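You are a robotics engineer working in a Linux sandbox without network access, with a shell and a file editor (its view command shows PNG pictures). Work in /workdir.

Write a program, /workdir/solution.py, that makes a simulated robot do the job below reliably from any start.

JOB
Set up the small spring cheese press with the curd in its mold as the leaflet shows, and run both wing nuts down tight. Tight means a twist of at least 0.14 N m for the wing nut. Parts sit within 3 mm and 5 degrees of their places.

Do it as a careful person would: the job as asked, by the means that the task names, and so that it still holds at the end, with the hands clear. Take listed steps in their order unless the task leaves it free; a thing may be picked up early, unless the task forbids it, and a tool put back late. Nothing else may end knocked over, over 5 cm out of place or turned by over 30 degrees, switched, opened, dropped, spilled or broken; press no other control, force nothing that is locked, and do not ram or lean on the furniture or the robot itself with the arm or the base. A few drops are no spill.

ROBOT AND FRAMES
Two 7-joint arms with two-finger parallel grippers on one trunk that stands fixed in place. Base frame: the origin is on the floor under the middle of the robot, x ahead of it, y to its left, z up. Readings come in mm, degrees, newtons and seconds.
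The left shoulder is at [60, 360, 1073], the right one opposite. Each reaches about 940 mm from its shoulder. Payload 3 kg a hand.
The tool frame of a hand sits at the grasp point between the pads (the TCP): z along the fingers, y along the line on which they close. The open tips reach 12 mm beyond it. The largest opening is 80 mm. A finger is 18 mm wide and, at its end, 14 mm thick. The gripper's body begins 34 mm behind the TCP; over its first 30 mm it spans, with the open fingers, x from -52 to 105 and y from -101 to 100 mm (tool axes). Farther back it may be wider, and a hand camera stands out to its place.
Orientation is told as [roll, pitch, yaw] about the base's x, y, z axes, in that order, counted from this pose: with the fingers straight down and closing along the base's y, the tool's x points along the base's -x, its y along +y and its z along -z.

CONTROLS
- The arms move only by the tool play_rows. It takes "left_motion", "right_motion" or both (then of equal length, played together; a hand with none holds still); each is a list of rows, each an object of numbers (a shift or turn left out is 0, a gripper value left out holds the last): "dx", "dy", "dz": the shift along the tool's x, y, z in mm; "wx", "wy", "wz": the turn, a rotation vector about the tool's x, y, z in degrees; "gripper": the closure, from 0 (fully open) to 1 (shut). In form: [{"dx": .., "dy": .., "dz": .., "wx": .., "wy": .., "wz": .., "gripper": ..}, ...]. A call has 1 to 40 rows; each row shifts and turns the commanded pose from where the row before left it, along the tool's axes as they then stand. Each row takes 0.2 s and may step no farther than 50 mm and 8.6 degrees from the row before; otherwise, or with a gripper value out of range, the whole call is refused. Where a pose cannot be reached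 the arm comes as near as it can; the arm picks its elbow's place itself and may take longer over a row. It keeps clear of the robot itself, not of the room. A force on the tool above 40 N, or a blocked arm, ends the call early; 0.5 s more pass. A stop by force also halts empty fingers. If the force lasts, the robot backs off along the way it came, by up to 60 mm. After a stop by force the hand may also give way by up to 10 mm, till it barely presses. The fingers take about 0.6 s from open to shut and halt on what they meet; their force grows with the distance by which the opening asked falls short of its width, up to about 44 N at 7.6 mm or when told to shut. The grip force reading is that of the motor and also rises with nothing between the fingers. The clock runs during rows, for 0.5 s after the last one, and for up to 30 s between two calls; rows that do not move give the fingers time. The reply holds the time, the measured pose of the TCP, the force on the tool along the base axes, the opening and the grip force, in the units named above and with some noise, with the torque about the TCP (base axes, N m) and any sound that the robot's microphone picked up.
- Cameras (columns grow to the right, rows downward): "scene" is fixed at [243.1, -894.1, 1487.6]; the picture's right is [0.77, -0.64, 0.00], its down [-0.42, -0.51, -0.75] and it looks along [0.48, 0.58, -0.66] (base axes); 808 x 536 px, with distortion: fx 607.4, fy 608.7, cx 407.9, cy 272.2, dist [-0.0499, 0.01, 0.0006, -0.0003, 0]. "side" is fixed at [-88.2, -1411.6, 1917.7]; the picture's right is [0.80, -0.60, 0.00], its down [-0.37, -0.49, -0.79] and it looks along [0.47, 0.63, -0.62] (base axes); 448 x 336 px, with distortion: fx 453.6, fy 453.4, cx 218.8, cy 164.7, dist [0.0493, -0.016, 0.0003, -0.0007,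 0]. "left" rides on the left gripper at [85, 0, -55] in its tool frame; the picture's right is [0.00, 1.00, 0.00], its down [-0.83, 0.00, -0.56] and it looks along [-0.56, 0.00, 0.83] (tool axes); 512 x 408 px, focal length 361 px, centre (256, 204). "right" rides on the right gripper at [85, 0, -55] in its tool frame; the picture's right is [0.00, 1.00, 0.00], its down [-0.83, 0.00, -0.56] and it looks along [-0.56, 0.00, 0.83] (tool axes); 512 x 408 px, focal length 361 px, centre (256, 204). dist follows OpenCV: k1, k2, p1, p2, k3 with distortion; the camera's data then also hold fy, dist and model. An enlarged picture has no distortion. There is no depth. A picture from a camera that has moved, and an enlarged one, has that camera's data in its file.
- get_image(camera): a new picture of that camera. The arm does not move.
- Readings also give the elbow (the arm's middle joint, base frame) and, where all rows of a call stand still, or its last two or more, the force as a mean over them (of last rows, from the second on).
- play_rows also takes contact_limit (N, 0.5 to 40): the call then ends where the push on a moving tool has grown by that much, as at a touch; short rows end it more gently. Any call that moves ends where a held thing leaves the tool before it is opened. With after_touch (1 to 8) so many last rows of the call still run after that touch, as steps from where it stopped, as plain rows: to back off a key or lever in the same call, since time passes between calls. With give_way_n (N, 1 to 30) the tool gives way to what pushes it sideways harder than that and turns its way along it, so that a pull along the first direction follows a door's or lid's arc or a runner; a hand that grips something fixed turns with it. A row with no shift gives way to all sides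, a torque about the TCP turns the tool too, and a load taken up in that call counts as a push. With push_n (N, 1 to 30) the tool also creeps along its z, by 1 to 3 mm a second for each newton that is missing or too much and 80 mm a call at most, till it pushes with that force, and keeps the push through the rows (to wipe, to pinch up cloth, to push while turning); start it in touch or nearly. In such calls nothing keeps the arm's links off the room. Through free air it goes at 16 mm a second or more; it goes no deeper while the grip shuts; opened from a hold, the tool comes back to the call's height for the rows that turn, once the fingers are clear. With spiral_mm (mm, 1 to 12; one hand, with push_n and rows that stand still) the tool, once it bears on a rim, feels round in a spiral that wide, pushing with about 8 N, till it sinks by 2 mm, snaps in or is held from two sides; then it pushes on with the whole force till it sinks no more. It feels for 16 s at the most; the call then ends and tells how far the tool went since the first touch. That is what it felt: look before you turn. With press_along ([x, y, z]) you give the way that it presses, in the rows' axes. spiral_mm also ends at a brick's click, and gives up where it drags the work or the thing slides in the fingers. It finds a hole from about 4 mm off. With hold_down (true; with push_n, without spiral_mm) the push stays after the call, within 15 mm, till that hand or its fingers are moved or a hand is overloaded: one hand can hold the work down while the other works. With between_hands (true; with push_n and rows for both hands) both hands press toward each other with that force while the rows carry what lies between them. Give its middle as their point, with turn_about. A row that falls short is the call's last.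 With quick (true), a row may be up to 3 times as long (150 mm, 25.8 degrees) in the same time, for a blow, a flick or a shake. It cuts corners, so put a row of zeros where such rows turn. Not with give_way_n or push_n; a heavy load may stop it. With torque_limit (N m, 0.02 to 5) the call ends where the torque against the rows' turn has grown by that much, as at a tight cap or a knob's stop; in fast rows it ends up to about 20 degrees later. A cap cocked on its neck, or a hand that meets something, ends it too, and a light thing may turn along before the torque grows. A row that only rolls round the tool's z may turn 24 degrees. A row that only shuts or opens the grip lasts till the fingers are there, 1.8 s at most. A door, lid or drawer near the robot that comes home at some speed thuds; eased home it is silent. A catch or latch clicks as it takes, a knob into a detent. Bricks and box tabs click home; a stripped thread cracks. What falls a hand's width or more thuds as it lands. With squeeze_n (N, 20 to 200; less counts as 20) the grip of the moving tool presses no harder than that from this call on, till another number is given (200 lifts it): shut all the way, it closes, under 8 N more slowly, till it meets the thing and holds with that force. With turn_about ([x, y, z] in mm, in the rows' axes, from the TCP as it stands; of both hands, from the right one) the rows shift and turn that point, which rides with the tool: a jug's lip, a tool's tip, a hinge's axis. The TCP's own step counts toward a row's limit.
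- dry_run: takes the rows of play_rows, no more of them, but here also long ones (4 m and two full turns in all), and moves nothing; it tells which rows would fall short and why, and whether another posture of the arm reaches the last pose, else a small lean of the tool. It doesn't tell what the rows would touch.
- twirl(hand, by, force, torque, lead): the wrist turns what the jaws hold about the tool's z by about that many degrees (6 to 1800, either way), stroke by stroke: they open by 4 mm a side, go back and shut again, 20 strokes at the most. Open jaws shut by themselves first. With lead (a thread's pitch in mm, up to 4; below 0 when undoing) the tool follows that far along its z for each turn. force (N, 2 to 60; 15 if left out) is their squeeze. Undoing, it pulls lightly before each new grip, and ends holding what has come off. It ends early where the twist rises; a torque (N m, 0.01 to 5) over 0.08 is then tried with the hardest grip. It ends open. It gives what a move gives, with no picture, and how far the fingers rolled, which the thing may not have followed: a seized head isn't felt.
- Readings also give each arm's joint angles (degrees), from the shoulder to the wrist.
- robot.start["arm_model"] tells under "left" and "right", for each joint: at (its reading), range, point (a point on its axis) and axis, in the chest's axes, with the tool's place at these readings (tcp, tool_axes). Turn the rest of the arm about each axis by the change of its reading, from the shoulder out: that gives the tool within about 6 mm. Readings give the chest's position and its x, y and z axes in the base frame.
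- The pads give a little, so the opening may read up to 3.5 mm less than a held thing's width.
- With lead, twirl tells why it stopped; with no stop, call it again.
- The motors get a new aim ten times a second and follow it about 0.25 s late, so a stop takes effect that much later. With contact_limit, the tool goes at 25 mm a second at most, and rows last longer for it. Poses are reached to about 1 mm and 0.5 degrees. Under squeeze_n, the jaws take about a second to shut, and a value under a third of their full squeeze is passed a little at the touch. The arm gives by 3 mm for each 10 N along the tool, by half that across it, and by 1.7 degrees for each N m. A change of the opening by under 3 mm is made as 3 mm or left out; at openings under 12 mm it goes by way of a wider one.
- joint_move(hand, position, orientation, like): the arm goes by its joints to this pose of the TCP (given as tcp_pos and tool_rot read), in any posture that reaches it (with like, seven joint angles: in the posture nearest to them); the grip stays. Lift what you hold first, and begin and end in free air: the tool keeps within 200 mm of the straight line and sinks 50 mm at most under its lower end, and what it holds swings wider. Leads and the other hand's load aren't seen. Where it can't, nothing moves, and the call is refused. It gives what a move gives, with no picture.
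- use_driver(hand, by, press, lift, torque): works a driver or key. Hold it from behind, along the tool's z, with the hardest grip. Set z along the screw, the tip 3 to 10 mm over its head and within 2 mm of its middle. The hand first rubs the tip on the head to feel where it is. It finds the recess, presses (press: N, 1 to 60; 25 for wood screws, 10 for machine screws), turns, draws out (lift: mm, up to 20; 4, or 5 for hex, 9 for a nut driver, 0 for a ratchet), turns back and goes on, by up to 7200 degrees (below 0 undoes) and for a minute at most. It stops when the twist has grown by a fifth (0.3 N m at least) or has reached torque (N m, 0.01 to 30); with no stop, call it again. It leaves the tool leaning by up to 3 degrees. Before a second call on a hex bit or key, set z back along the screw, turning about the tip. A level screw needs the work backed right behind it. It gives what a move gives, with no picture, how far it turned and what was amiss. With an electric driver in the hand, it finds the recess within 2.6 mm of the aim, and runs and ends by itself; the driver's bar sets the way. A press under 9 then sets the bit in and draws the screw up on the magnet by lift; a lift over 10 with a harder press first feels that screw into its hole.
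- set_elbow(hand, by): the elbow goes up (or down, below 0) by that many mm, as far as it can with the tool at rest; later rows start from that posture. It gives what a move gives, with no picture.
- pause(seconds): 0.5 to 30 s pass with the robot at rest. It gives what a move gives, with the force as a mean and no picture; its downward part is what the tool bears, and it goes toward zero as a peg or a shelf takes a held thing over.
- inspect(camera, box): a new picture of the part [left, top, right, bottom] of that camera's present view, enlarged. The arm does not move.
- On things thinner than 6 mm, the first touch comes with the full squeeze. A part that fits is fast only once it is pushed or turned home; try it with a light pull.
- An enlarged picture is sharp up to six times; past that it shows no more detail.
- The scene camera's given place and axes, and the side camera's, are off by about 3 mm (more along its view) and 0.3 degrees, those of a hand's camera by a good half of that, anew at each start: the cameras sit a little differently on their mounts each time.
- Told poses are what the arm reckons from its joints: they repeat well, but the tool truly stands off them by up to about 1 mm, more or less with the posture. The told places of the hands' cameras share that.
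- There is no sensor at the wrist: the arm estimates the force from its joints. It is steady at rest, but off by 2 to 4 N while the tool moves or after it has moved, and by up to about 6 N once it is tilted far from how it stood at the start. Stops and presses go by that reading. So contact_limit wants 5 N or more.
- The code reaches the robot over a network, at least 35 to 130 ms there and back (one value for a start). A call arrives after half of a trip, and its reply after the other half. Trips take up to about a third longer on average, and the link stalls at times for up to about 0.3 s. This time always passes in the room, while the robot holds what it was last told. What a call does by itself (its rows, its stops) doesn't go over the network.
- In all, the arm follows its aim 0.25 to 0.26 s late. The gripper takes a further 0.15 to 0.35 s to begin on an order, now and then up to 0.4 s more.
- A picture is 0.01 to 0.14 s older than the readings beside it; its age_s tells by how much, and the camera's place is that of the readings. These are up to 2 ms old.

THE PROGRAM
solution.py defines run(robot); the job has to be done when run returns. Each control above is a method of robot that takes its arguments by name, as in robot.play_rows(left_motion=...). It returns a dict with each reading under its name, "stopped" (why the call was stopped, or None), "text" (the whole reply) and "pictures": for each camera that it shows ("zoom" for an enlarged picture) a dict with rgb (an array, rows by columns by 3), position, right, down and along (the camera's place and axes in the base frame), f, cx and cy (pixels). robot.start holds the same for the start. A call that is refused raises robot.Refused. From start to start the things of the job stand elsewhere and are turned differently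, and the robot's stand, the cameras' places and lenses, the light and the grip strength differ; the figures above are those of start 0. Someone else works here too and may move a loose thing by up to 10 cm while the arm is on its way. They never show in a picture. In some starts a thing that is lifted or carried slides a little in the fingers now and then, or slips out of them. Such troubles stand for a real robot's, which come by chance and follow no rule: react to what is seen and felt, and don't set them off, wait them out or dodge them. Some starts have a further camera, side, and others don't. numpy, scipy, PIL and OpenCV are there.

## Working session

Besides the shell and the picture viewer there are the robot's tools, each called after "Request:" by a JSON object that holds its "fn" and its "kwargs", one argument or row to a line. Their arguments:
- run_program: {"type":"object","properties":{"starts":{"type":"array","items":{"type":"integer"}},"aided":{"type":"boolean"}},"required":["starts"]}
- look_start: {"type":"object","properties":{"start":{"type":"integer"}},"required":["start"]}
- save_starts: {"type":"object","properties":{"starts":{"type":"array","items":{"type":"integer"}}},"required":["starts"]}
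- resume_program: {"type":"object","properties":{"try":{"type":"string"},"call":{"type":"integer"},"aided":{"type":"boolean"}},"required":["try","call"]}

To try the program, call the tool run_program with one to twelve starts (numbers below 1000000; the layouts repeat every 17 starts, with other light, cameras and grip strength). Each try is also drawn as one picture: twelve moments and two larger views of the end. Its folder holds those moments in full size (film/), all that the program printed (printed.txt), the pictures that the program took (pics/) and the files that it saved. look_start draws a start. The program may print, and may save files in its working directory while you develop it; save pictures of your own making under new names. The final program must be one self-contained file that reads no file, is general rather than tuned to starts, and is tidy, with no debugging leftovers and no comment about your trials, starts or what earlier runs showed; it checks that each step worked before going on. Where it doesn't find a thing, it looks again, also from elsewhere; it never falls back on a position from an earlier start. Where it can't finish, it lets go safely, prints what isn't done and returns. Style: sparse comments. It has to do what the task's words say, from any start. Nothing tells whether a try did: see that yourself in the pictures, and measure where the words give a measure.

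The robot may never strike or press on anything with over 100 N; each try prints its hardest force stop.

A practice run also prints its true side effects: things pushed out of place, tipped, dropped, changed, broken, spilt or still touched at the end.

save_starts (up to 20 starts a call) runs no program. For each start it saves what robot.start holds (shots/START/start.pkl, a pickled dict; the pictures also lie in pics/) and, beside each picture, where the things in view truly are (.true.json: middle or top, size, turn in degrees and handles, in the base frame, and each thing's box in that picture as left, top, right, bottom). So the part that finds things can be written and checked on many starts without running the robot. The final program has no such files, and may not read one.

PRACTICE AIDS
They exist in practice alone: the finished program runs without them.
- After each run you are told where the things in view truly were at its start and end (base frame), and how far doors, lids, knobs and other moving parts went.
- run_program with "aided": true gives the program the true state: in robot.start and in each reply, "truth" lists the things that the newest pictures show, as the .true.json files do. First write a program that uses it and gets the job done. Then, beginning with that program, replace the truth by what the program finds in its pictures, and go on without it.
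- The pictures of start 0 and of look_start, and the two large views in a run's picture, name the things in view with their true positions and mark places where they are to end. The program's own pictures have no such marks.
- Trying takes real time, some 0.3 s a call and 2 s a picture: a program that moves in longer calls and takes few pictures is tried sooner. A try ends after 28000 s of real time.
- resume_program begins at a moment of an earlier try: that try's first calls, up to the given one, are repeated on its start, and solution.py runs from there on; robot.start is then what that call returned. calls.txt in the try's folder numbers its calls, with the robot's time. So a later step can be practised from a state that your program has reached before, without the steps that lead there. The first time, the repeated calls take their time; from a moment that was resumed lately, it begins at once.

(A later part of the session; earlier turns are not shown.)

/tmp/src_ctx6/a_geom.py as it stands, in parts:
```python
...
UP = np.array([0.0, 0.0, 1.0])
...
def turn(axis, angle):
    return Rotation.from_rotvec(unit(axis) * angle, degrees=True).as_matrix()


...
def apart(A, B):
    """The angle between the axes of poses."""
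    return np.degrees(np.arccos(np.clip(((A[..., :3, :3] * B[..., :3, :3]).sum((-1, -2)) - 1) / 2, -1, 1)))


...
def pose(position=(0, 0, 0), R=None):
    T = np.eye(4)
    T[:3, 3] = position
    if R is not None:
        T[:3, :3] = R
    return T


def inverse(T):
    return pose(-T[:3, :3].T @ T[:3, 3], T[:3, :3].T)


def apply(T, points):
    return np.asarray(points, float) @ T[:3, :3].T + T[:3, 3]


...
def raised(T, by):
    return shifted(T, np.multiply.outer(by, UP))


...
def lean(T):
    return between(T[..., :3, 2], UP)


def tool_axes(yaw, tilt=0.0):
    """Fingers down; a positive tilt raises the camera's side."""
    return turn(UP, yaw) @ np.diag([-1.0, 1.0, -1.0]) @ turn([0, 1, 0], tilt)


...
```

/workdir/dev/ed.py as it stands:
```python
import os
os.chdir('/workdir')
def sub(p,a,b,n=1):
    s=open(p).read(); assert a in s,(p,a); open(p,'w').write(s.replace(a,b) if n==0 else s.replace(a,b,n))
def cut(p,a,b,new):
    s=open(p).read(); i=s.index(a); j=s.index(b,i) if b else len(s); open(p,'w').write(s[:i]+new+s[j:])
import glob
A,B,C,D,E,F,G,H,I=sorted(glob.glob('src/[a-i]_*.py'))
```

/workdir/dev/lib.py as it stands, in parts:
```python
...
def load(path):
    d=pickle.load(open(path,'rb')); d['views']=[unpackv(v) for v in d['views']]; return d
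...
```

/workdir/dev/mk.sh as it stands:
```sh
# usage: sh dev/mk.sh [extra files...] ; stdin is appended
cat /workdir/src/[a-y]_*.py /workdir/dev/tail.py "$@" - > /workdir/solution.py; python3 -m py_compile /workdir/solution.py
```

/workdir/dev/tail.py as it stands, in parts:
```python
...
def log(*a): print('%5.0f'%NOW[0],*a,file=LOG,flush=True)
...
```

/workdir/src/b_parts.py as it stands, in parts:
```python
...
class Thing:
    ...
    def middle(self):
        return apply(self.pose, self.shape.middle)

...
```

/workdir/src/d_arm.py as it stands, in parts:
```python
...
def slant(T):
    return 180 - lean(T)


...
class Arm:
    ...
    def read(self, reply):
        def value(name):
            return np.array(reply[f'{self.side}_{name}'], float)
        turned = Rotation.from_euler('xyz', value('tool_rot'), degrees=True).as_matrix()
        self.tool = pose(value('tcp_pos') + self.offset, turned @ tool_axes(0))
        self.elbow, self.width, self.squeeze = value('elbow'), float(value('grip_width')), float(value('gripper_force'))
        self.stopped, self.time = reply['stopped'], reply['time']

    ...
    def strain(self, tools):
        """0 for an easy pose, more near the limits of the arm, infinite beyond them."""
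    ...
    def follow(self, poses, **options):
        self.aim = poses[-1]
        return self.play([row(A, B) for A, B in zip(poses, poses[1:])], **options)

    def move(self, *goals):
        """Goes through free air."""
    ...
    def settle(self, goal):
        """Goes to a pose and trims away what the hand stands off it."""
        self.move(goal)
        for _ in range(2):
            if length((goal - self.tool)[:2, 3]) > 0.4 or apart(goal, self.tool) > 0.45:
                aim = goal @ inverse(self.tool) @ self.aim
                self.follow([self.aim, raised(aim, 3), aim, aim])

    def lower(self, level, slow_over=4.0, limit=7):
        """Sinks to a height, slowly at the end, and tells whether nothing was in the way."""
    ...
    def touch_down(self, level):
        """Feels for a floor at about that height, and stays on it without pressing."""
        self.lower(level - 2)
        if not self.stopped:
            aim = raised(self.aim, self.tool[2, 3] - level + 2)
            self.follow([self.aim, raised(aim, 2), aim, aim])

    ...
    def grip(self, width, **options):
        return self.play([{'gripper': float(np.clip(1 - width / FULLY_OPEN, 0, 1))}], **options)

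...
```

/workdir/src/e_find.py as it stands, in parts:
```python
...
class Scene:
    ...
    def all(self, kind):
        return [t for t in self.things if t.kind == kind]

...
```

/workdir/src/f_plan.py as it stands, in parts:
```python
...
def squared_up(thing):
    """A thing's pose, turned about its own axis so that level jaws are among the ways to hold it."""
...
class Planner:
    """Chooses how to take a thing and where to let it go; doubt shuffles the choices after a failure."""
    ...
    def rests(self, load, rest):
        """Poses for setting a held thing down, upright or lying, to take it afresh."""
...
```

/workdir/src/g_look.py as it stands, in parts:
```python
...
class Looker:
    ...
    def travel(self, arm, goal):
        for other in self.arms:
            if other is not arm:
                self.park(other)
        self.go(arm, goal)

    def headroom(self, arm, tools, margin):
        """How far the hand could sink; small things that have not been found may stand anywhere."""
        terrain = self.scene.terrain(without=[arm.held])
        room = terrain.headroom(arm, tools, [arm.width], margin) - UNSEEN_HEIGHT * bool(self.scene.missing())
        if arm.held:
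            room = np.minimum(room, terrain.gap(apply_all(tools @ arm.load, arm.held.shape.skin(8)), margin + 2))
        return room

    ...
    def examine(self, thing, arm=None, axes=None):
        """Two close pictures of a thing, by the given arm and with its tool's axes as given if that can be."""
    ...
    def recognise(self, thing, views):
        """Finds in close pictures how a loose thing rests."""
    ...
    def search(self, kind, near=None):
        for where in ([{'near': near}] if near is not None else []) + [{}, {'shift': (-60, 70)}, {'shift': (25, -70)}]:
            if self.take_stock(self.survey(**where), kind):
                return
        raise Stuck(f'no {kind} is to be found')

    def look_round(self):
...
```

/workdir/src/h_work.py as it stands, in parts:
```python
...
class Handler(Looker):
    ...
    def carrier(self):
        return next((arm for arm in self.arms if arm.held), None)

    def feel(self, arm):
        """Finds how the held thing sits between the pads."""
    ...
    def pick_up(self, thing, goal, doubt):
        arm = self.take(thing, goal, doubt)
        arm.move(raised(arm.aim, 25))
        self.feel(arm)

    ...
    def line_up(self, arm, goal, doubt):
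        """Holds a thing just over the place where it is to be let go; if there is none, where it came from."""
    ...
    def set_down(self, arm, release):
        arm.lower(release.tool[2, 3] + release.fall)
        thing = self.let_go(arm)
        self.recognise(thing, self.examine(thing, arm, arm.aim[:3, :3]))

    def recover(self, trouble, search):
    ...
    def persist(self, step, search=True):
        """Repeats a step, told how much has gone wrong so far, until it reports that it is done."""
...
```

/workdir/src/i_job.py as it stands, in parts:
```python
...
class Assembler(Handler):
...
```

```bash
cd /workdir; cat dev/nutstat.py; python3 dev/nutstat.py 029 030 031 032 033 034 035 036 | cut -c1-170
```

```text
import glob,re,sys
for path in sorted(sum((glob.glob('runs/%s*/log.txt'%r) for r in sys.argv[1:]),[])):
    L=open(path).read().split('\n'); rec=None; low=None
    for i,l in enumerate(L):
        m=re.search(r'recognise #\d+ (\w+) \S+ .* l(\S+) mid',l)
        if m: rec=m[1],float(m[2])
        if 'lowered' in l: low=l.split('lowered')[1][:12]+l.split('F')[-1]
        m=re.search(r'grip 0.0 . \[.*?\] y\S+ s(\S+) .* w (\S+) ',l)
        if m and rec and rec[0]=='nut' and rec[1]>45:
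            nxt=next((x for x in L[i+1:] if 'TROUBLE' in x or 'recognise' in x),'')
            m2=re.search(r' l(\S+) mid',nxt)
            print(path[5:-8],'lean %.0f'%rec[1],'slant',m[1],'w',m[2],low,'->',m2[1] if m2 else nxt[14:70])
029_start48 lean 91 slant 13.6 w 36.7  True 0.6 ov [0.6 0.6 3.2] -> 90.8
029_start49 lean 90 slant 34.1 w 38.1  True 0.7 ov [2.4 2.2 4.4] -> 1.1
029_start49 lean 89 slant 25.4 w 38.1  True 0.3 ov [2.5 2.  3.4] -> 1.0
029_start62 lean 125 slant 0.2 w 0.0 None -> 125.3
029_start62 lean 125 slant 13.4 w 38.0  True 0.9 ov [-0.2  1.1  1.7] -> 90.8
029_start62 lean 90 slant 34.8 w 0.0  False 1.9 o [0.2 1.  2.1] -> the jaws did not close on the nut as they should
029_start62 lean 125 slant 0.3 w 0.0  False 1.9 o [0.2 1.  2.1] -> 129.5
029_start62 lean 130 slant 17.8 w 37.6  True 1.8 ov [-2.5  1.7  3. ] -> 90.8
029_start62 lean 91 slant 38.9 w 0.0  False 2.2 o [ 0.1  2.1 -0.4] -> the jaws did not close on the nut as they should
029_start62 lean 125 slant 7.1 w 38.0  False 1.8 o [-0.7  0.7 -0.4] -> 90.3
029_start62 lean 89 slant 21.4 w 36.6  True 1.6 ov [-1.1 -0.4  2.2] -> 1.2
029_start62 lean 125 slant 0.1 w 0.0  False 1.2 o [0.4 2.4 1.3] -> 90.3
029_start62 lean 90 slant 18.1 w 36.6  True 0.8 ov [-0.6 -1.  -0.9] -> 0.9
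030_start34 lean 80 slant 0.1 w 0.0 None -> 90.8
030_start39 lean 89 slant 13.1 w 36.7  True 0.6 ov [-0.8 -2.6  2.4] -> 0.4
030_start41 lean 91 slant 9.2 w 36.7  True 0.4 ov [-0.5 -0.1 -0.8] -> 90.5
030_start41 lean 88 slant 12.1 w 36.7  True 0.4 ov [-1.3  0.1  0.2] -> 0.9
030_start41 lean 89 slant 0.5 w 0.0  False 2.0 o [-1.8 -1.5  3. ] -> 87.3
030_start41 lean 87 slant 0.4 w 0.0  False -0.7  [-0.7 -0.9  1.4] -> 89.8
030_start41 lean 89 slant 12.8 w 36.7  True 0.7 ov [-1.1 -0.8  1.9] -> stopped in row 40 (right hand): the held thing left the 
030_start41 lean 91 slant 5.2 w 36.7  True 0.7 ov [-1.7 -1.7  3.2] -> 90.7
030_start41 lean 89 slant 12.8 w 36.7  True 0.4 ov [-3.6 -2.3 10.5] -> 1.3
030_start46 lean 90 slant 41.6 w 36.7  True 0.7 ov [-0.8 -0.7  2. ] -> 0.5
030_start47 lean 89 slant 24.9 w 38.1  True 0.2 ov [-0.8  0.   1.7] -> 1.1
030_start47 lean 90 slant 0.4 w 13.6  True 0.2 ov [0. 0. 1.] -> 90.2
030_start47 lean 90 slant 7.7 w 13.9  True -0.4 o [-0.8 -0.4  2.1] -> 90.1
030_start47 lean 90 slant 0.3 w 13.9  True -0.0 o [-0.2  0.5  0. ] -> 89.9
030_start47 lean 90 slant 0.2 w 13.9  True -0.2 o [-0.5  0.3  1.7] -> 89.8
030_start47 lean 90 slant 0.3 w 13.9  True 0.3 ov [0.6 0.3 1.4] -> 90.0
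030_start47 lean 90 slant 4.0 w 13.9  True 0.2 ov [ 0.4  0.2 -0.6] -> 89.8
030_start47 lean 90 slant 0.4 w 13.9  True 0.6 ov [-1.7  0.3  1.5] -> 90.0
030_start47 lean 90 slant 4.1 w 13.9  True 0.6 ov [-0.9  0.1 -0.4] -> 90.3
030_start47 lean 90 slant 8.0 w 13.9  True -0.8 o [-0.9 -0.2  0.2] -> 90.0
030_start47 lean 90 slant 4.2 w 13.9  True 0.3 ov [-0.5  0.3  1.9] -> 90.2
030_start47 lean 90 slant 4.2 w 13.9  True 0.2 ov [-1.1  0.3  1.3] -> 90.0
030_start47 lean 90 slant 4.2 w 13.9  True 0.3 ov [ 0.2 -0.3 -0.4] -> 90.0
030_start47 lean 90 slant 8.0 w 13.6  True 0.0 ov [-1.   1.1 -0.3] -> 89.8
030_start47 lean 90 slant 4.0 w 13.9  True 0.2 ov [-0.3  0.6  0.1] -> 90.0
030_start47 lean 90 slant 3.8 w 13.9  True 0.3 ov [-1.5  0.1  0.4] -> 90.0
030_start47 lean 90 slant 4.3 w 13.9  True -0.4 o [-0.2 -0.4  1.4] -> 124.9
030_start47 lean 125 slant 5.3 w 38.1  True 0.1 ov [-1.2  0.8 -0.8] -> 90.0
030_start47 lean 90 slant 4.0 w 14.3  True -0.3 o [0.  0.4 1.5] -> 89.7
030_start47 lean 90 slant 12.3 w 13.6  True -0.3 o [-0.9  1.3  0.9] -> 90.0
030_start47 lean 90 slant 0.1 w 13.9  True -0.3 o [-1.2 -0.6  0.7] -> 90.2
030_start47 lean 90 slant 8.1 w 15.0  True 0.7 ov [ 0.  -0.1  0.2] -> 90.3
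030_start47 lean 90 slant 4.1 w 14.3  True -0.7 o [-0.3  0.7 -1. ] -> 125.1
030_start47 lean 125 slant 13.5 w 37.7  True 0.4 ov [ 0.  -0.1  0.4] -> 90.8
030_start47 lean 90 slant 4.0 w 13.6  True -0.4 o [-0.5  2.2  0.1] -> 89.9
030_start47 lean 90 slant 4.1 w 14.6  True 0.1 ov [-0.1  0.5  0.9] -> 90.3
030_start47 lean 90 slant 24.0 w 13.6  True -0.3 o [-1.2 -0.3 -0.2] -> 89.9
030_start47 lean 90 slant 8.1 w 13.6  True -0.8 o [-1.4  0.5  0.6] -> 89.6
030_start47 lean 90 slant 8.1 w 13.9  True -0.5 o [-0.4  0.1  0.8] -> 90.1
030_start47 lean 90 slant 8.1 w 15.6  True 0.0 ov [0.  0.4 1.5] -> 90.6
030_start47 lean 90 slant 8.4 w 13.6  True 0.1 ov [-0.2 -0.4 -0.2] -> 90.1
030_start47 lean 90 slant 12.3 w 16.0  True 0.1 ov [0.8 1.1 0.8] -> 89.8
030_start47 lean 90 slant 16.1 w 13.6  True 0.4 ov [-2.  -0.9  1.7] -> 89.8
030_start47 lean 90 slant 11.7 w 13.6  True 0.4 ov [-1.5 -1.2 -0.6] -> 90.1
030_start47 lean 90 slant 3.8 w 15.0  True 0.3 ov [-0.3  0.3  0.7] -> 90.1
030_start47 lean 90 slant 0.3 w 13.9  True 0.5 ov [ 0.2 -0.3  0.9] -> 90.2
030_start47 lean 90 slant 4.3 w 13.6  True 0.1 ov [-0.9  0.1  0.5] -> 90.2
030_start50 lean 84 slant 0.2 w 0.0 None -> 90.0
030_start50 lean 90 slant 2.1 w 36.7  True -0.2 o [-0.1 -0.4 -2.3] -> stopped in row 3 (left hand): the held thing left the to
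030_start50 lean 126 slant 9.9 w 38.1  True 0.1 ov [-1.3 -0.6  0.9] -> 91.0
030_start50 lean 91 slant 1.0 w 36.7  True -0.0 o [-1.4  0.6  1.7] -> 90.8
030_start50 lean 91 slant 1.1 w 36.3  True 0.0 ov [-1.5  0.2  0.6] -> stopped in row 3 (right hand): the held thing left the t
030_start50 lean 91 slant 1.4 w 36.3  True 0.1 ov [0.  1.4 1.8] -> stopped in row 3 (right hand): the held thing left the t
030_start50 lean 90 slant 1.2 w 25.1  True 0.6 ov [-1.3  0.2  2. ] -> the jaws did not close on the nut as they should
030_start50 lean 90 slant 2.6 w 25.1  True 0.5 ov [-0.9  1.2  1.4] -> the jaws did not close on the nut as they should
030_start50 lean 126 slant 13.3 w 38.1  True -0.5 o [-0.9  0.3  1.7] -> 91.0
030_start50 lean 91 slant 4.9 w 36.7  True -0.2 o [-0.6  0.2  2.3] -> 90.9
030_start50 lean 90 slant 0.6 w 14.3  True 0.1 ov [-0.9  0.   1. ] -> 90.1
030_start50 lean 90 slant 14.6 w 36.5  True -0.6 o [-1.2 -0.4  1.3] -> stopped in row 3 (right hand): the held thing left the t
030_start50 lean 89 slant 2.4 w 36.5  True -0.7 o [-0.4  0.8  1.6] -> stopped in row 3 (right hand): the held thing left the t
030_start50 lean 89 slant 17.2 w 36.7  True -0.5 o [-0.4  0.7  1. ] -> 0.2
032_start50 lean 126 slant 13.6 w 38.1  True -0.2 o [-1.  -0.2  1.5] -> 90.8
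032_start50 lean 91 slant 27.2 w 36.7  True 1.3 ov [-1.1  0.2  2.2] -> 0.4
033_start50 lean 126 slant 10.1 w 38.1  True 0.2 ov [-0.4  0.5  1.7] -> 90.7
033_start50 lean 90 slant 26.1 w 11.4  True 1.1 ov [-0.6 -0.2  3. ] -> the jaws did not close on the nut as they should
034_start51 lean 80 slant 0.0 w 0.0 None -> 90.5
034_start51 lean 89 slant 9.2 w 37.0  True 1.4 ov [-0.3  0.9  2.5] -> 0.6
034_start52 lean 90 slant 2.2 w 37.9  True 0.9 ov [-0.3  0.8 -0.9] -> 90.4
034_start52 lean 90 slant 30.1 w 3.4  False 2.3 o [-2.   1.   0.9] -> the jaws did not close on the nut as they should
034_start53 lean 89 slant 21.1 w 38.1  True 0.3 ov [-0.5  0.8  1.7] -> 0.9
034_start53 lean 90 slant 0.3 w 13.4  True -0.3 o [0.2 0.5 1.3] -> 90.1
034_start53 lean 90 slant 9.5 w 36.8  True 0.8 ov [-0.4  0.5  2.3] -> 1.1
034_start54 lean 90 slant 33.5 w 38.1  True 0.8 ov [ 1.  -0.4  2.3] -> 0.8
034_start54 lean 90 slant 0.1 w 13.5  True 0.1 ov [-0.3  1.7  1.2] -> 90.0
034_start54 lean 89 slant 9.1 w 36.6  True 1.2 ov [-1.7  1.6  2.7] -> stopped in row 4 (right hand): the held thing left the t
034_start54 lean 124 slant 8.5 w 38.1  True -0.2 o [-1.   0.7  1.5] -> 89.6
034_start54 lean 89 slant 9.1 w 48.0  True 0.8 ov [0.2 0.4 2.8] -> the jaws did not close on the nut as they should
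034_start54 lean 89 slant 8.8 w 36.6  True 0.9 ov [0.2 1.2 4. ] -> 2.0
034_start55 lean 97 slant 0.2 w 0.0 None -> 89.8
034_start55 lean 89 slant 9.5 w 36.7  True 1.7 ov [-1.7  0.   4.3] -> 0.9
034_start55 lean 89 slant 25.2 w 36.7  False 2.3 o [-1.7 -0.8  6.6] -> 1.0
034_start56 lean 90 slant 38.1 w 36.6  True 1.7 ov [-1.3 -0.5  5.3] -> stopped in row 4 (right hand): the held thing left the t
034_start56 lean 89 slant 25.7 w 36.6  False 2.1 o [-1.6  2.2  5.8] -> 1.8
034_start56 lean 90 slant 0.2 w 0.0  True 1.6 ov [-3.1 -0.6  0.1] -> 125.0
034_start56 lean 124 slant 12.6 w 37.9  True 0.3 ov [-0.4  0.6  1.1] -> 89.8
034_start56 lean 89 slant 8.6 w 36.6  True 0.8 ov [-0.7  0.5  2.7] -> 0.3
035_start51 lean 80 slant 0.3 w 0.0 None -> 89.9
035_start51 lean 89 slant 9.4 w 36.6  True 1.7 ov [-1.4  1.4  4.7] -> 0.8
035_start57 lean 91 slant 9.1 w 38.1  True 0.1 ov [-0.5 -0.3 -0.2] -> 90.4
035_start57 lean 90 slant 26.6 w 25.2  False 4.2 o [-0.9 -1.4 -0.8] -> the jaws did not close on the nut as they should
035_start57 lean 89 slant 21.3 w 36.4  False 3.5 o [-1.9 -0.1 -0.1] -> stopped in row 3 (right hand): the held thing left the t
035_start57 lean 89 slant 13.3 w 36.7  True 1.0 ov [-0.3  0.7  1.7] -> 0.4
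035_start58 lean 91 slant 9.1 w 36.7  True 1.8 ov [-0.6  0.6  2.9] -> 91.0
035_start58 lean 91 slant 5.1 w 36.7  True -0.7 o [-1.   0.2  1.4] -> 90.7
035_start58 lean 89 slant 9.2 w 36.7  False 2.0 o [-0.3 -1.3  3.2] -> 1.1
035_start59 lean 90 slant 0.1 w 13.8  True -0.3 o [ 0.9 -0.9  2.4] -> 90.2
035_start59 lean 90 slant 10.2 w 36.8  False 2.0 o [ 1.6 -0.5  1.7] -> 0.5
035_start60 lean 90 slant 17.9 w 36.6  True 0.1 ov [-1.4 -0.5  0.5] -> 89.6
035_start60 lean 90 slant 29.7 w 3.1  False 2.1 o [-2.   0.3  5.4] -> the jaws did not close on the nut as they should
035_start61 lean 90 slant 0.2 w 0.0 None -> 124.6
035_start61 lean 125 slant 8.8 w 38.0  True 0.1 ov [-2.   0.1 -0.1] -> 90.5
035_start61 lean 89 slant 53.1 w 36.7  True 1.9 ov [0.4 0.7 4.2] -> 0.8
036_start51 lean 80 slant 0.1 w 0.0 None -> 90.1
036_start51 lean 90 slant 0.1 w 0.0  True 0.3 ov [-0.4  0.6  1. ] -> 90.1
036_start51 lean 90 slant 29.9 w 36.6  True 1.9 ov [-1.3  0.8  5.4] -> 0.6
036_start51 lean 90 slant 37.9 w 38.0  True 0.3 ov [-1.   0.4  2.5] -> 0.3
036_start57 lean 91 slant 9.6 w 38.1  True -0.1 o [-0.7  1.2 -0.1] -> 90.7
036_start57 lean 90 slant 26.3 w 25.8  False 3.5 o [-1.1  0.7 -0.1] -> the jaws did not close on the nut as they should
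036_start57 lean 90 slant 8.0 w 13.6  True 0.1 ov [ 0.3  0.4 -0.2] -> 90.3
036_start57 lean 90 slant 9.7 w 36.7  True 1.8 ov [-1.2  0.4  3.9] -> stopped in row 3 (right hand): the held thing left the t
036_start57 lean 90 slant 9.6 w 36.7  True 1.8 ov [-0.8  0.9  2.6] -> stopped in row 3 (right hand): the held thing left the t
036_start57 lean 90 slant 9.8 w 36.7  True 1.9 ov [-0.6  0.1  4.1] -> stopped in row 3 (right hand): the held thing left the t
036_start57 lean 90 slant 9.9 w 36.7  False 1.5 o [-0.8 -0.8  1.7] -> stopped in row 3 (right hand): the held thing left the t
036_start57 lean 90 slant 9.8 w 36.7  True 1.7 ov [2.2 0.1 2.1] -> stopped in row 3 (right hand): the held thing left the t
036_start57 lean 89 slant 29.3 w 36.7  True 1.8 ov [ 0.3 -0.9  5.3] -> 1.7
036_start58 lean 91 slant 9.0 w 36.7  True 0.4 ov [-0.3  0.5  0.2] -> 90.9
036_start58 lean 89 slant 9.7 w 36.7  True 0.8 ov [0.2 0.  2.4] -> 0.8
036_start58 lean 89 slant 0.4 w 0.0  False 2.1 o [ 0.3 -0.7  3. ] -> 90.1
036_start58 lean 89 slant 24.7 w 36.7  False 3.1 o [1.2 1.  1.4] -> 0.4
036_start59 lean 90 slant 0.3 w 13.5  True 0.4 ov [0.8 0.1 1.7] -> 90.5
036_start59 lean 89 slant 13.7 w 36.8  True 1.9 ov [-1.7  0.7  5.7] -> 1.1
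036_start59 lean 90 slant 30.2 w 36.5  False 2.2 o [-3.1  2.5  6.9] -> 1.1
036_start60 lean 90 slant 18.1 w 36.6  True 0.2 ov [-1.8  0.  -0.7] -> 90.0
036_start60 lean 90 slant 29.8 w 26.4  False 2.3 o [-3.1 -1.2  5.1] -> the jaws did not close on the nut as they should
036_start60 lean 125 slant 0.2 w 0.0  False 2.3 o [-3.1 -1.2  5.1] -> 90.2
036_start60 lean 89 slant 9.5 w 36.6  False 2.2 o [-0.4 -1.1  0.2] -> 1.0
036_start60 lean 90 slant 0.2 w 0.0  False 2.1 o [-0.9  0.2 -1.7] -> 89.7
036_start60 lean 90 slant 9.4 w 36.6  False 2.1 o [-0.1  0.7  4.3] -> 2.2
036_start61 lean 90 slant 0.2 w 0.0 None -> 124.6
036_start61 lean 125 slant 9.1 w 38.0  True 0.2 ov [-0.8  0.2  0.4] -> 90.7
036_start61 lean 90 slant 53.4 w 36.6  False 2.2 o [1.  0.3 4.2] -> 0.7
```

```bash
cd /workdir; cat > dev/nutpad.py <<'EOF'
import glob,re,sys,pickle,numpy as np
rows=[]
for path in sorted(sum((glob.glob('runs/%s*/log.txt'%r) for r in sys.argv[1:]),[])):
    L=open(path).read().split('\n'); fresh=False
    for i,l in enumerate(L):
        if 'grip 0.0' in l: fresh=True
        m=re.search(r'feel #(\d+) nut .* w (\S+) ',l)
        if m and fresh:
            fresh=False
            try: d=pickle.load(open(glob.glob(path[:-7]+'d/%03d_*'%int(m[1]))[0],'rb'))
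            except Exception as e: continue
            T=np.linalg.inv(d['tool'])@d['pose']; w=float(m[2])
            if w>30:
                p=T[:3,:3]@[0,0,12]+T[:3,3]; a=T[:3,2]
                rows.append((w,p[0],p[2],np.degrees(np.arctan2(a[0],-a[2]))))
for r in sorted(set((round(a,1),round(b*2)/2,round(c*2)/2,round(d/5)*5) for a,b,c,d in rows)): print('w%.1f x%.1f z%.1f a%d'%r,end=' | ')
EOF
python3 dev/nutpad.py 029 030 031 032 033 034 035 036
```

```text
w36.5 x-1.5 z7.0 a-60 | w36.6 x-5.0 z5.0 a-35 | w36.6 x-1.5 z7.5 a-60 | w36.6 x-1.0 z6.5 a70 | w36.6 x-0.5 z5.0 a80 | w36.6 x-0.5 z5.5 a80 | w36.6 x-0.5 z6.5 a70 | w36.6 x0.0 z5.0 a-75 | w36.6 x0.0 z5.5 a-75 | w36.6 x0.0 z6.0 a80 | w36.6 x0.5 z5.5 a80 | w36.6 x1.0 z6.0 a65 | w36.6 x1.5 z4.5 a80 | w36.7 x-5.0 z5.5 a-40 | w36.7 x-3.0 z6.5 a-50 | w36.7 x-1.5 z5.0 a-95 | w36.7 x-1.0 z4.0 a-90 | w36.7 x-1.0 z5.0 a-95 | w36.7 x-1.0 z5.5 a-100 | w36.7 x-1.0 z7.0 a-65 | w36.7 x-0.5 z6.0 a80 | w36.7 x0.0 z4.5 a-95 | w36.7 x0.0 z5.5 a80 | w36.7 x0.0 z6.0 a75 | w36.7 x0.5 z4.5 a90 | w36.7 x0.5 z5.0 a-100 | w36.7 x0.5 z5.0 a80 | w36.7 x0.5 z5.5 a-100 | w36.7 x0.5 z6.5 a65 | w36.7 x1.0 z5.0 a75 | w36.7 x1.0 z5.5 a-105 | w36.7 x1.0 z5.5 a75 | w36.7 x1.0 z6.0 a70 | w36.7 x1.5 z5.0 a75 | w36.7 x3.5 z5.5 a60 | w36.8 x-1.5 z5.0 a80 | w36.8 x0.0 z5.5 a75 | w36.8 x0.0 z5.5 a80 | w37.0 x0.5 z5.0 a80 | w37.6 x-1.0 z7.5 a-110 | w37.6 x-0.5 z5.0 a0 | w37.6 x0.5 z5.5 a0 | w37.7 x-1.5 z8.5 a-110 | w37.7 x0.0 z3.5 a0 | w37.7 x0.5 z2.0 a5 | w37.7 x1.0 z2.0 a10 | w37.8 x-0.5 z3.0 a0 | w37.8 x-0.5 z5.5 a0 | w37.8 x0.0 z3.0 a0 | w37.8 x0.0 z4.0 a0 | w37.8 x0.0 z4.5 a0 | w37.8 x0.0 z5.0 a-5 | w37.8 x0.0 z5.0 a0 | w37.8 x0.0 z5.5 a0 | w37.8 x0.5 z2.5 a5 | w37.8 x0.5 z3.0 a0 | w37.8 x0.5 z4.5 a0 | w37.8 x0.5 z5.0 a0 | w37.8 x0.5 z5.5 a0 | w37.9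 x-0.5 z6.0 a-90 | w37.9 x-0.5 z6.0 a0 | w37.9 x0.0 z6.5 a0 | w37.9 x0.5 z7.0 a110 | w38.0 x-3.5 z6.0 a-50 | w38.0 x-1.0 z6.5 a130 | w38.0 x-0.5 z5.5 a-5 | w38.0 x-0.5 z6.0 a0 | w38.0 x0.0 z5.5 a0 | w38.0 x0.0 z7.0 a-115 | w38.0 x0.5 z7.0 a-110 | w38.1 x-1.5 z6.5 a-110 | w38.1 x-1.5 z7.0 a-115 | w38.1 x-1.0 z7.0 a-55 | w38.1 x-1.0 z7.0 a65 | w38.1 x-0.5 z7.0 a-110 | w38.1 x0.0 z6.0 a70 | w38.1 x0.0 z7.0 a-115 | w38.1 x0.0 z7.0 a-55 | w38.1 x0.0 z7.0 a115 | w38.1 x0.5 z5.0 a-100 | w38.1 x1.0 z5.0 a-100 | w38.1 x1.0 z6.5 a65 | w38.1 x1.0 z7.5 a120 | 
```

```bash
cd /workdir; cat > /tmp/e.py <<'EOF'
exec(open('/workdir/dev/ed.py').read())
sub(D,"        self.lower(level - 2)\n","        self.lower(level - 2, 8)\n")
EOF
python3 /tmp/e.py
cat > dev/nutexp.py <<'EOF'
def run(robot):
    w=Assembler(robot); w.look_round(); w.scene.reserved=[w.scene.base]
    rng=np.random.default_rng(int(abs(w.scene.base.pose[0,3]*100)))
    res=open('res.txt','w')
    def lying(p): yield 5, lambda load: p.rests(load,90)
    Planner.stages=lying
    def restage():
        def step(doubt):
            if not w.carrier(): w.pick_up(nut(),lambda:None,doubt)
            w.set_down(w.carrier(),w.line_up(w.carrier(),None,doubt)); return True
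        w.persist(step)
    def nut(): return min(w.scene.all('nut'),key=lambda t:(lean(t.pose)<45)*1000+abs(t.middle[1]+250))
    def choose(n,z,a,depth=5):
        terrain=w.scene.terrain([n]); best=None
        for arm in w.arms:
            for spin in (90,270):
                for sign in (-1,1):
                    T=squared_up(n)@pose(R=turn(UP,spin))@pose((0,0,z))@pose(R=tool_axes(0,sign*a))@pose([0,0,-depth])
                    if slant(T)>60 or abs(T[2,1])>0.2: continue
                    lift=max(-terrain.headroom(arm,T[None],[38,52])[0],0); c=arm.strain(T[None])[0]+apart(T,arm.tool)/100
                    if lift<4.5 and np.isfinite(c) and (best is None or c<best[0]): best=c,arm,raised(T,lift),lift
        return best
    w.deadline=1e9
    try:
      restage()
      while NOW[0]<1750:
        try:
            n=nut()
            z=rng.choice([8,12,12,16]); a=rng.choice([80,68,58]); sq=rng.choice([20,200]); up=rng.choice([0,0,1.2])
            b=abs(lean(n.pose)-90)<6 and choose(n,z,a)
            if not b: restage(); continue
            _,arm,tool,lift=b
            w.travel(arm,raised(tool,45)); arm.grip(52); arm.settle(raised(tool,18)); arm.touch_down(tool[2,3])
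            if up: arm.follow([arm.aim,raised(arm.aim,3),raised(arm.aim,up),raised(arm.aim,up)])
            base=arm.aim; f=arm.force; p=apply(inverse(arm.tool)@n.pose,[0,0,12]); before=n.middle
            arm.grip(0,squeeze_n=int(sq)); w0=arm.width; out='squirt'
            if w0>33:
                arm.held,arm.load,arm.held_width,arm.source,arm.squash,arm.misses=n,inverse(arm.tool)@n.pose,arm.width,tool,1.0,0
                try:
                    arm.move(raised(arm.aim,22)); w.feel(arm); out='held %s'%np.round(apply(arm.load,[0,0,12])-p,1)
                    arm.lower(base[2,3]+0.5); n.pose=arm.tool@arm.load
                except Trouble as e: out='slip' if arm.width<33 else 'odd'
                arm.held=None
            arm.grip(50); arm.move(raised(arm.aim,30)); arm.grip(80)
            print('z',z,'a',a,'sq',sq,'up',up,'px %.1f pz %.1f'%(p[0],p[2]),'F %.1f'%f[2],'w',w0,out,file=res,flush=True)
            w.recognise(n,w.examine(n,arm,arm.aim[:3,:3]))
        except Trouble as e:
            try: w.recover(e,True)
            except Trouble: pass
    except Exception: log(traceback.format_exc())
    Planner.stages=lying
    for arm in w.arms: arm.held=None
_print=print
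def print(*a,**k):
    if 'file' in k: _print(*a,**k)
EOF
sh dev/mk.sh < dev/nutexp.py
```

```text
(no output)
```

Request:
{"fn": "run_program", "kwargs": {
  "starts": [57,58,59,60,61]
}}

```text
start 57: the program ran to its end; ended at 1824 s after 1321 calls; force stops 1, the hardest at 40 N; side effects: none; picture: runs/037_start57/film.png
truly, at the start (base frame, mm): spring press base middle [850.0, -209.0, 825.0], turned 176.0 degrees; whey dish middle [774.0, 211.0, 768.0], turned 153.0 degrees; cheese mold middle [798.0, 50.0, 787.0], turned 133.0 degrees; drained curd middle [839.0, -385.0, 778.0], turned -90.0 degrees; maple follower middle [920.0, -418.0, 761.0], turned -68.0 degrees; walnut pusher middle [819.0, -512.0, 772.0], turned 94.0 degrees; oak crossbar middle [755.0, -465.0, 774.0], turned -90.0 degrees; spring cup middle [627.0, 88.0, 750.0], turned 115.0 degrees; press spring middle [886.0, 164.0, 759.0], turned -50.0 degrees; wide washer middle [685.0, 55.0, 766.0], turned -90.0 degrees; spring cup middle [685.0, -375.0, 762.0], turned -90.0 degrees; press spring middle [714.0, -585.0, 771.0], turned -4.0 degrees; wide washer middle [685.0, -495.0, 766.0], turned -90.0 degrees; wing nut middle [680.0, -233.0, 753.0], turned 170.0 degrees; wing nut middle [622.0, -609.0, 753.0], turned 38.0 degrees; cheese mold board middle [760.0, 85.0, 758.0], turned -90.0 degrees
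truly, at the end (base frame, mm): spring press base middle [851.0, -209.0, 825.0], turned 176.0 degrees; whey dish middle [774.0, 211.0, 768.0], turned 153.0 degrees; cheese mold middle [798.0, 50.0, 787.0], turned 133.0 degrees; drained curd middle [839.0, -385.0, 778.0], turned -90.0 degrees; maple follower middle [920.0, -418.0, 761.0], turned -68.0 degrees; walnut pusher middle [819.0, -512.0, 772.0], turned 94.0 degrees; oak crossbar middle [755.0, -465.0, 774.0], turned -90.0 degrees; spring cup middle [627.0, 88.0, 750.0], turned 115.0 degrees; press spring middle [886.0, 164.0, 759.0], turned -50.0 degrees; wide washer middle [685.0, 55.0, 766.0], turned -90.0 degrees; spring cup middle [685.0, -375.0, 762.0], turned -90.0 degrees; press spring middle [714.0, -585.0, 771.0], turned -4.0 degrees; wide washer middle [685.0, -495.0, 766.0], turned -90.0 degrees; wing nut middle [655.0, -140.0, 752.0], turned 37.0 degrees; wing nut middle [766.0, -129.0, 755.0], turned -145.0 degrees; cheese mold board middle [760.0, 85.0, 758.0], turned -90.0 degrees

start 58: the program ran to its end; ended at 1771 s after 1291 calls; force stops 0; side effects: none; picture: runs/037_start58/film.png
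truly, at the start (base frame, mm): spring press base middle [734.0, -189.0, 825.0], turned -12.0 degrees; whey dish middle [816.0, 252.0, 765.0], turned -6.0 degrees; cheese mold middle [753.0, 102.0, 787.0], turned -82.0 degrees; drained curd middle [839.0, -335.0, 778.0], turned -90.0 degrees; maple follower middle [913.0, -507.0, 761.0], turned -11.0 degrees; walnut pusher middle [926.0, -419.0, 760.0], turned -30.0 degrees; oak crossbar middle [755.0, -415.0, 774.0], turned -90.0 degrees; spring cup middle [690.0, 193.0, 762.0], turned -87.0 degrees; press spring middle [646.0, 205.0, 771.0], turned -168.0 degrees; wide washer middle [633.0, 126.0, 766.0], turned -82.0 degrees; spring cup middle [658.0, -321.0, 762.0], turned -23.0 degrees; press spring middle [679.0, -523.0, 771.0], turned -158.0 degrees; wide washer middle [685.0, -445.0, 766.0], turned -90.0 degrees; wing nut middle [679.0, 49.0, 765.0], turned 76.0 degrees; wing nut middle [631.0, -444.0, 755.0], turned 3.0 degrees; cheese mold board middle [703.0, 166.0, 758.0], turned -82.0 degrees
truly, at the end (base frame, mm): spring press base middle [734.0, -189.0, 825.0], turned -11.0 degrees; whey dish middle [816.0, 252.0, 765.0], turned -6.0 degrees; cheese mold middle [753.0, 102.0, 787.0], turned -82.0 degrees; drained curd middle [839.0, -335.0, 778.0], turned -90.0 degrees; maple follower middle [913.0, -507.0, 761.0], turned -11.0 degrees; walnut pusher middle [926.0, -419.0, 760.0], turned -30.0 degrees; oak crossbar middle [755.0, -415.0, 774.0], turned -90.0 degrees; spring cup middle [690.0, 193.0, 762.0], turned -87.0 degrees; press spring middle [646.0, 205.0, 771.0], turned -168.0 degrees; wide washer middle [633.0, 126.0, 766.0], turned -82.0 degrees; spring cup middle [658.0, -321.0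, 762.0], turned -23.0 degrees; press spring middle [679.0, -523.0, 771.0], turned -157.0 degrees; wide washer middle [685.0, -445.0, 766.0], turned -90.0 degrees; wing nut middle [737.0, -67.0, 753.0], turned 26.0 degrees; wing nut middle [644.0, -43.0, 755.0], turned -39.0 degrees; cheese mold board middle [704.0, 166.0, 758.0], turned -82.0 degrees

start 59: the program ran to its end; ended at 1784 s after 1346 calls; force stops 2, the hardest at 44 N; side effects: none; picture: runs/037_start59/film.png
truly, at the start (base frame, mm): spring press base middle [797.0, -173.0, 825.0], turned -92.0 degrees; whey dish middle [825.0, 205.0, 768.0], turned -59.0 degrees; cheese mold middle [766.0, 28.0, 787.0], turned 4.0 degrees; drained curd middle [839.0, -385.0, 778.0], turned -90.0 degrees; maple follower middle [915.0, -464.0, 761.0], turned 37.0 degrees; walnut pusher middle [894.0, -553.0, 767.0], turned -155.0 degrees; oak crossbar middle [755.0, -465.0, 774.0], turned -90.0 degrees; spring cup middle [899.0, 88.0, 750.0], turned -163.0 degrees; press spring middle [705.0, 114.0, 771.0], turned 111.0 degrees; wide washer middle [685.0, 55.0, 766.0], turned -90.0 degrees; spring cup middle [702.0, -388.0, 762.0], turned -91.0 degrees; press spring middle [726.0, -615.0, 759.0], turned -118.0 degrees; wide washer middle [685.0, -495.0, 766.0], turned -90.0 degrees; wing nut middle [653.0, -29.0, 765.0], turned 37.0 degrees; wing nut middle [632.0, -618.0, 753.0], turned 27.0 degrees; curd board middle [760.0, -465.0, 758.0], turned -90.0 degrees
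truly, at the end (base frame, mm): spring press base middle [797.0, -173.0, 825.0], turned -92.0 degrees; whey dish middle [825.0, 205.0, 768.0], turned -59.0 degrees; cheese mold middle [766.0, 28.0, 787.0], turned 4.0 degrees; drained curd middle [839.0, -385.0, 778.0], turned -90.0 degrees; maple follower middle [915.0, -464.0, 761.0], turned 37.0 degrees; walnut pusher middle [894.0, -553.0, 767.0], turned -155.0 degrees; oak crossbar middle [755.0, -465.0, 774.0], turned -90.0 degrees; spring cup middle [899.0, 88.0, 750.0], turned -163.0 degrees; press spring middle [705.0, 114.0, 771.0], turned 111.0 degrees; wide washer middle [685.0, 55.0, 766.0], turned -90.0 degrees; spring cup middle [702.0, -388.0, 762.0], turned -91.0 degrees; press spring middle [726.0, -615.0, 759.0], turned -118.0 degrees; wide washer middle [685.0, -495.0, 766.0], turned -90.0 degrees; wing nut middle [693.0, -153.0, 753.0], turned 31.0 degrees; wing nut middle [654.0, -682.0, 755.0], turned -67.0 degrees; curd board middle [760.0, -465.0, 758.0], turned -90.0 degrees

start 60: the program ran to its end; ended at 1792 s after 1410 calls; force stops 0; side effects: none; picture: runs/037_start60/film.png
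truly, at the start (base frame, mm): spring press base middle [829.0, -213.0, 825.0], turned 150.0 degrees; whey dish middle [823.0, 155.0, 768.0], turned -123.0 degrees; cheese mold middle [748.0, 24.0, 787.0], turned 111.0 degrees; drained curd middle [839.0, -385.0, 778.0], turned -90.0 degrees; maple follower middle [904.0, -431.0, 767.0], turned -1.0 degrees; walnut pusher middle [923.0, -539.0, 760.0], turned -24.0 degrees; oak crossbar middle [755.0, -465.0, 774.0], turned -90.0 degrees; spring cup middle [639.0, 206.0, 756.0], turned 96.0 degrees; press spring middle [723.0, 199.0, 771.0], turned 121.0 degrees; wide washer middle [685.0, 55.0, 766.0], turned -90.0 degrees; spring cup middle [645.0, -394.0, 762.0], turned 142.0 degrees; press spring middle [649.0, -629.0, 759.0], turned 172.0 degrees; wide washer middle [685.0, -495.0, 766.0], turned -90.0 degrees; wing nut middle [750.0, -45.0, 765.0], turned 4.0 degrees; wing nut middle [625.0, -561.0, 753.0], turned -61.0 degrees; curd board middle [760.0, -465.0, 758.0], turned -90.0 degrees
truly, at the end (base frame, mm): spring press base middle [829.0, -213.0, 825.0], turned 150.0 degrees; whey dish middle [823.0, 155.0, 768.0], turned -123.0 degrees; cheese mold middle [748.0, 24.0, 787.0], turned 111.0 degrees; drained curd middle [839.0, -385.0, 778.0], turned -90.0 degrees; maple follower middle [904.0, -431.0, 767.0], turned -1.0 degrees; walnut pusher middle [923.0, -539.0, 760.0], turned -24.0 degrees; oak crossbar middle [755.0, -465.0, 774.0], turned -90.0 degrees; spring cup middle [639.0, 206.0, 756.0], turned 96.0 degrees; press spring middle [723.0, 199.0, 771.0], turned 121.0 degrees; wide washer middle [685.0, 55.0, 766.0], turned -90.0 degrees; spring cup middle [645.0, -394.0, 762.0],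 turned 142.0 degrees; press spring middle [649.0, -629.0, 759.0], turned 172.0 degrees; wide washer middle [685.0, -495.0, 766.0], turned -90.0 degrees; wing nut middle [645.0, -99.0, 755.0], turned -61.0 degrees; wing nut middle [675.0, -262.0, 753.0], turned 45.0 degrees; cheese mold board middle [760.0, 85.0, 758.0], turned -90.0 degrees

start 61: the program ran to its end; ended at 1117 s after 870 calls; force stops 0; side effects: none; picture: runs/037_start61/film.png
truly, at the start (base frame, mm): spring press base middle [795.0, -231.0, 825.0], turned -164.0 degrees; whey dish middle [799.0, 167.0, 768.0], turned 139.0 degrees; cheese mold middle [800.0, 15.0, 787.0], turned -90.0 degrees; drained curd middle [839.0, -385.0, 778.0], turned -90.0 degrees; maple follower middle [900.0, -562.0, 767.0], turned 10.0 degrees; walnut pusher middle [929.0, -437.0, 760.0], turned -27.0 degrees; oak crossbar middle [755.0, -465.0, 774.0], turned -90.0 degrees; spring cup middle [623.0, 136.0, 750.0], turned 99.0 degrees; press spring middle [896.0, 132.0, 759.0], turned -92.0 degrees; wide washer middle [685.0, 55.0, 766.0], turned -90.0 degrees; spring cup middle [708.0, -374.0, 762.0], turned 18.0 degrees; press spring middle [730.0, -617.0, 759.0], turned 135.0 degrees; wide washer middle [685.0, -495.0, 766.0], turned -90.0 degrees; wing nut middle [685.0, -58.0, 753.0], turned -11.0 degrees; wing nut middle [641.0, -582.0, 765.0], turned -135.0 degrees; curd board middle [760.0, -465.0, 758.0], turned -90.0 degrees
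truly, at the end (base frame, mm): spring press base middle [795.0, -231.0, 825.0], turned -164.0 degrees; whey dish middle [799.0, 167.0, 768.0], turned 139.0 degrees; cheese mold middle [800.0, 15.0, 787.0], turned -90.0 degrees; drained curd middle [839.0, -385.0, 778.0], turned -90.0 degrees; maple follower middle [901.0, -562.0, 767.0], turned 10.0 degrees; walnut pusher middle [929.0, -437.0, 760.0], turned -27.0 degrees; oak crossbar middle [755.0, -465.0, 774.0], turned -90.0 degrees; spring cup middle [623.0, 136.0, 750.0], turned 99.0 degrees; press spring middle [896.0, 132.0, 759.0], turned -92.0 degrees; wide washer middle [685.0, 55.0, 766.0], turned -90.0 degrees; spring cup middle [708.0, -374.0, 762.0], turned 18.0 degrees; press spring middle [730.0, -617.0, 759.0], turned 135.0 degrees; wide washer middle [685.0, -495.0, 766.0], turned -90.0 degrees; wing nut middle [801.0, -143.0, 755.0], turned 148.0 degrees; wing nut middle [763.0, -147.0, 753.0], turned 120.0 degrees; cheese mold board middle [760.0, 85.0, 758.0], turned -90.0 degrees
```

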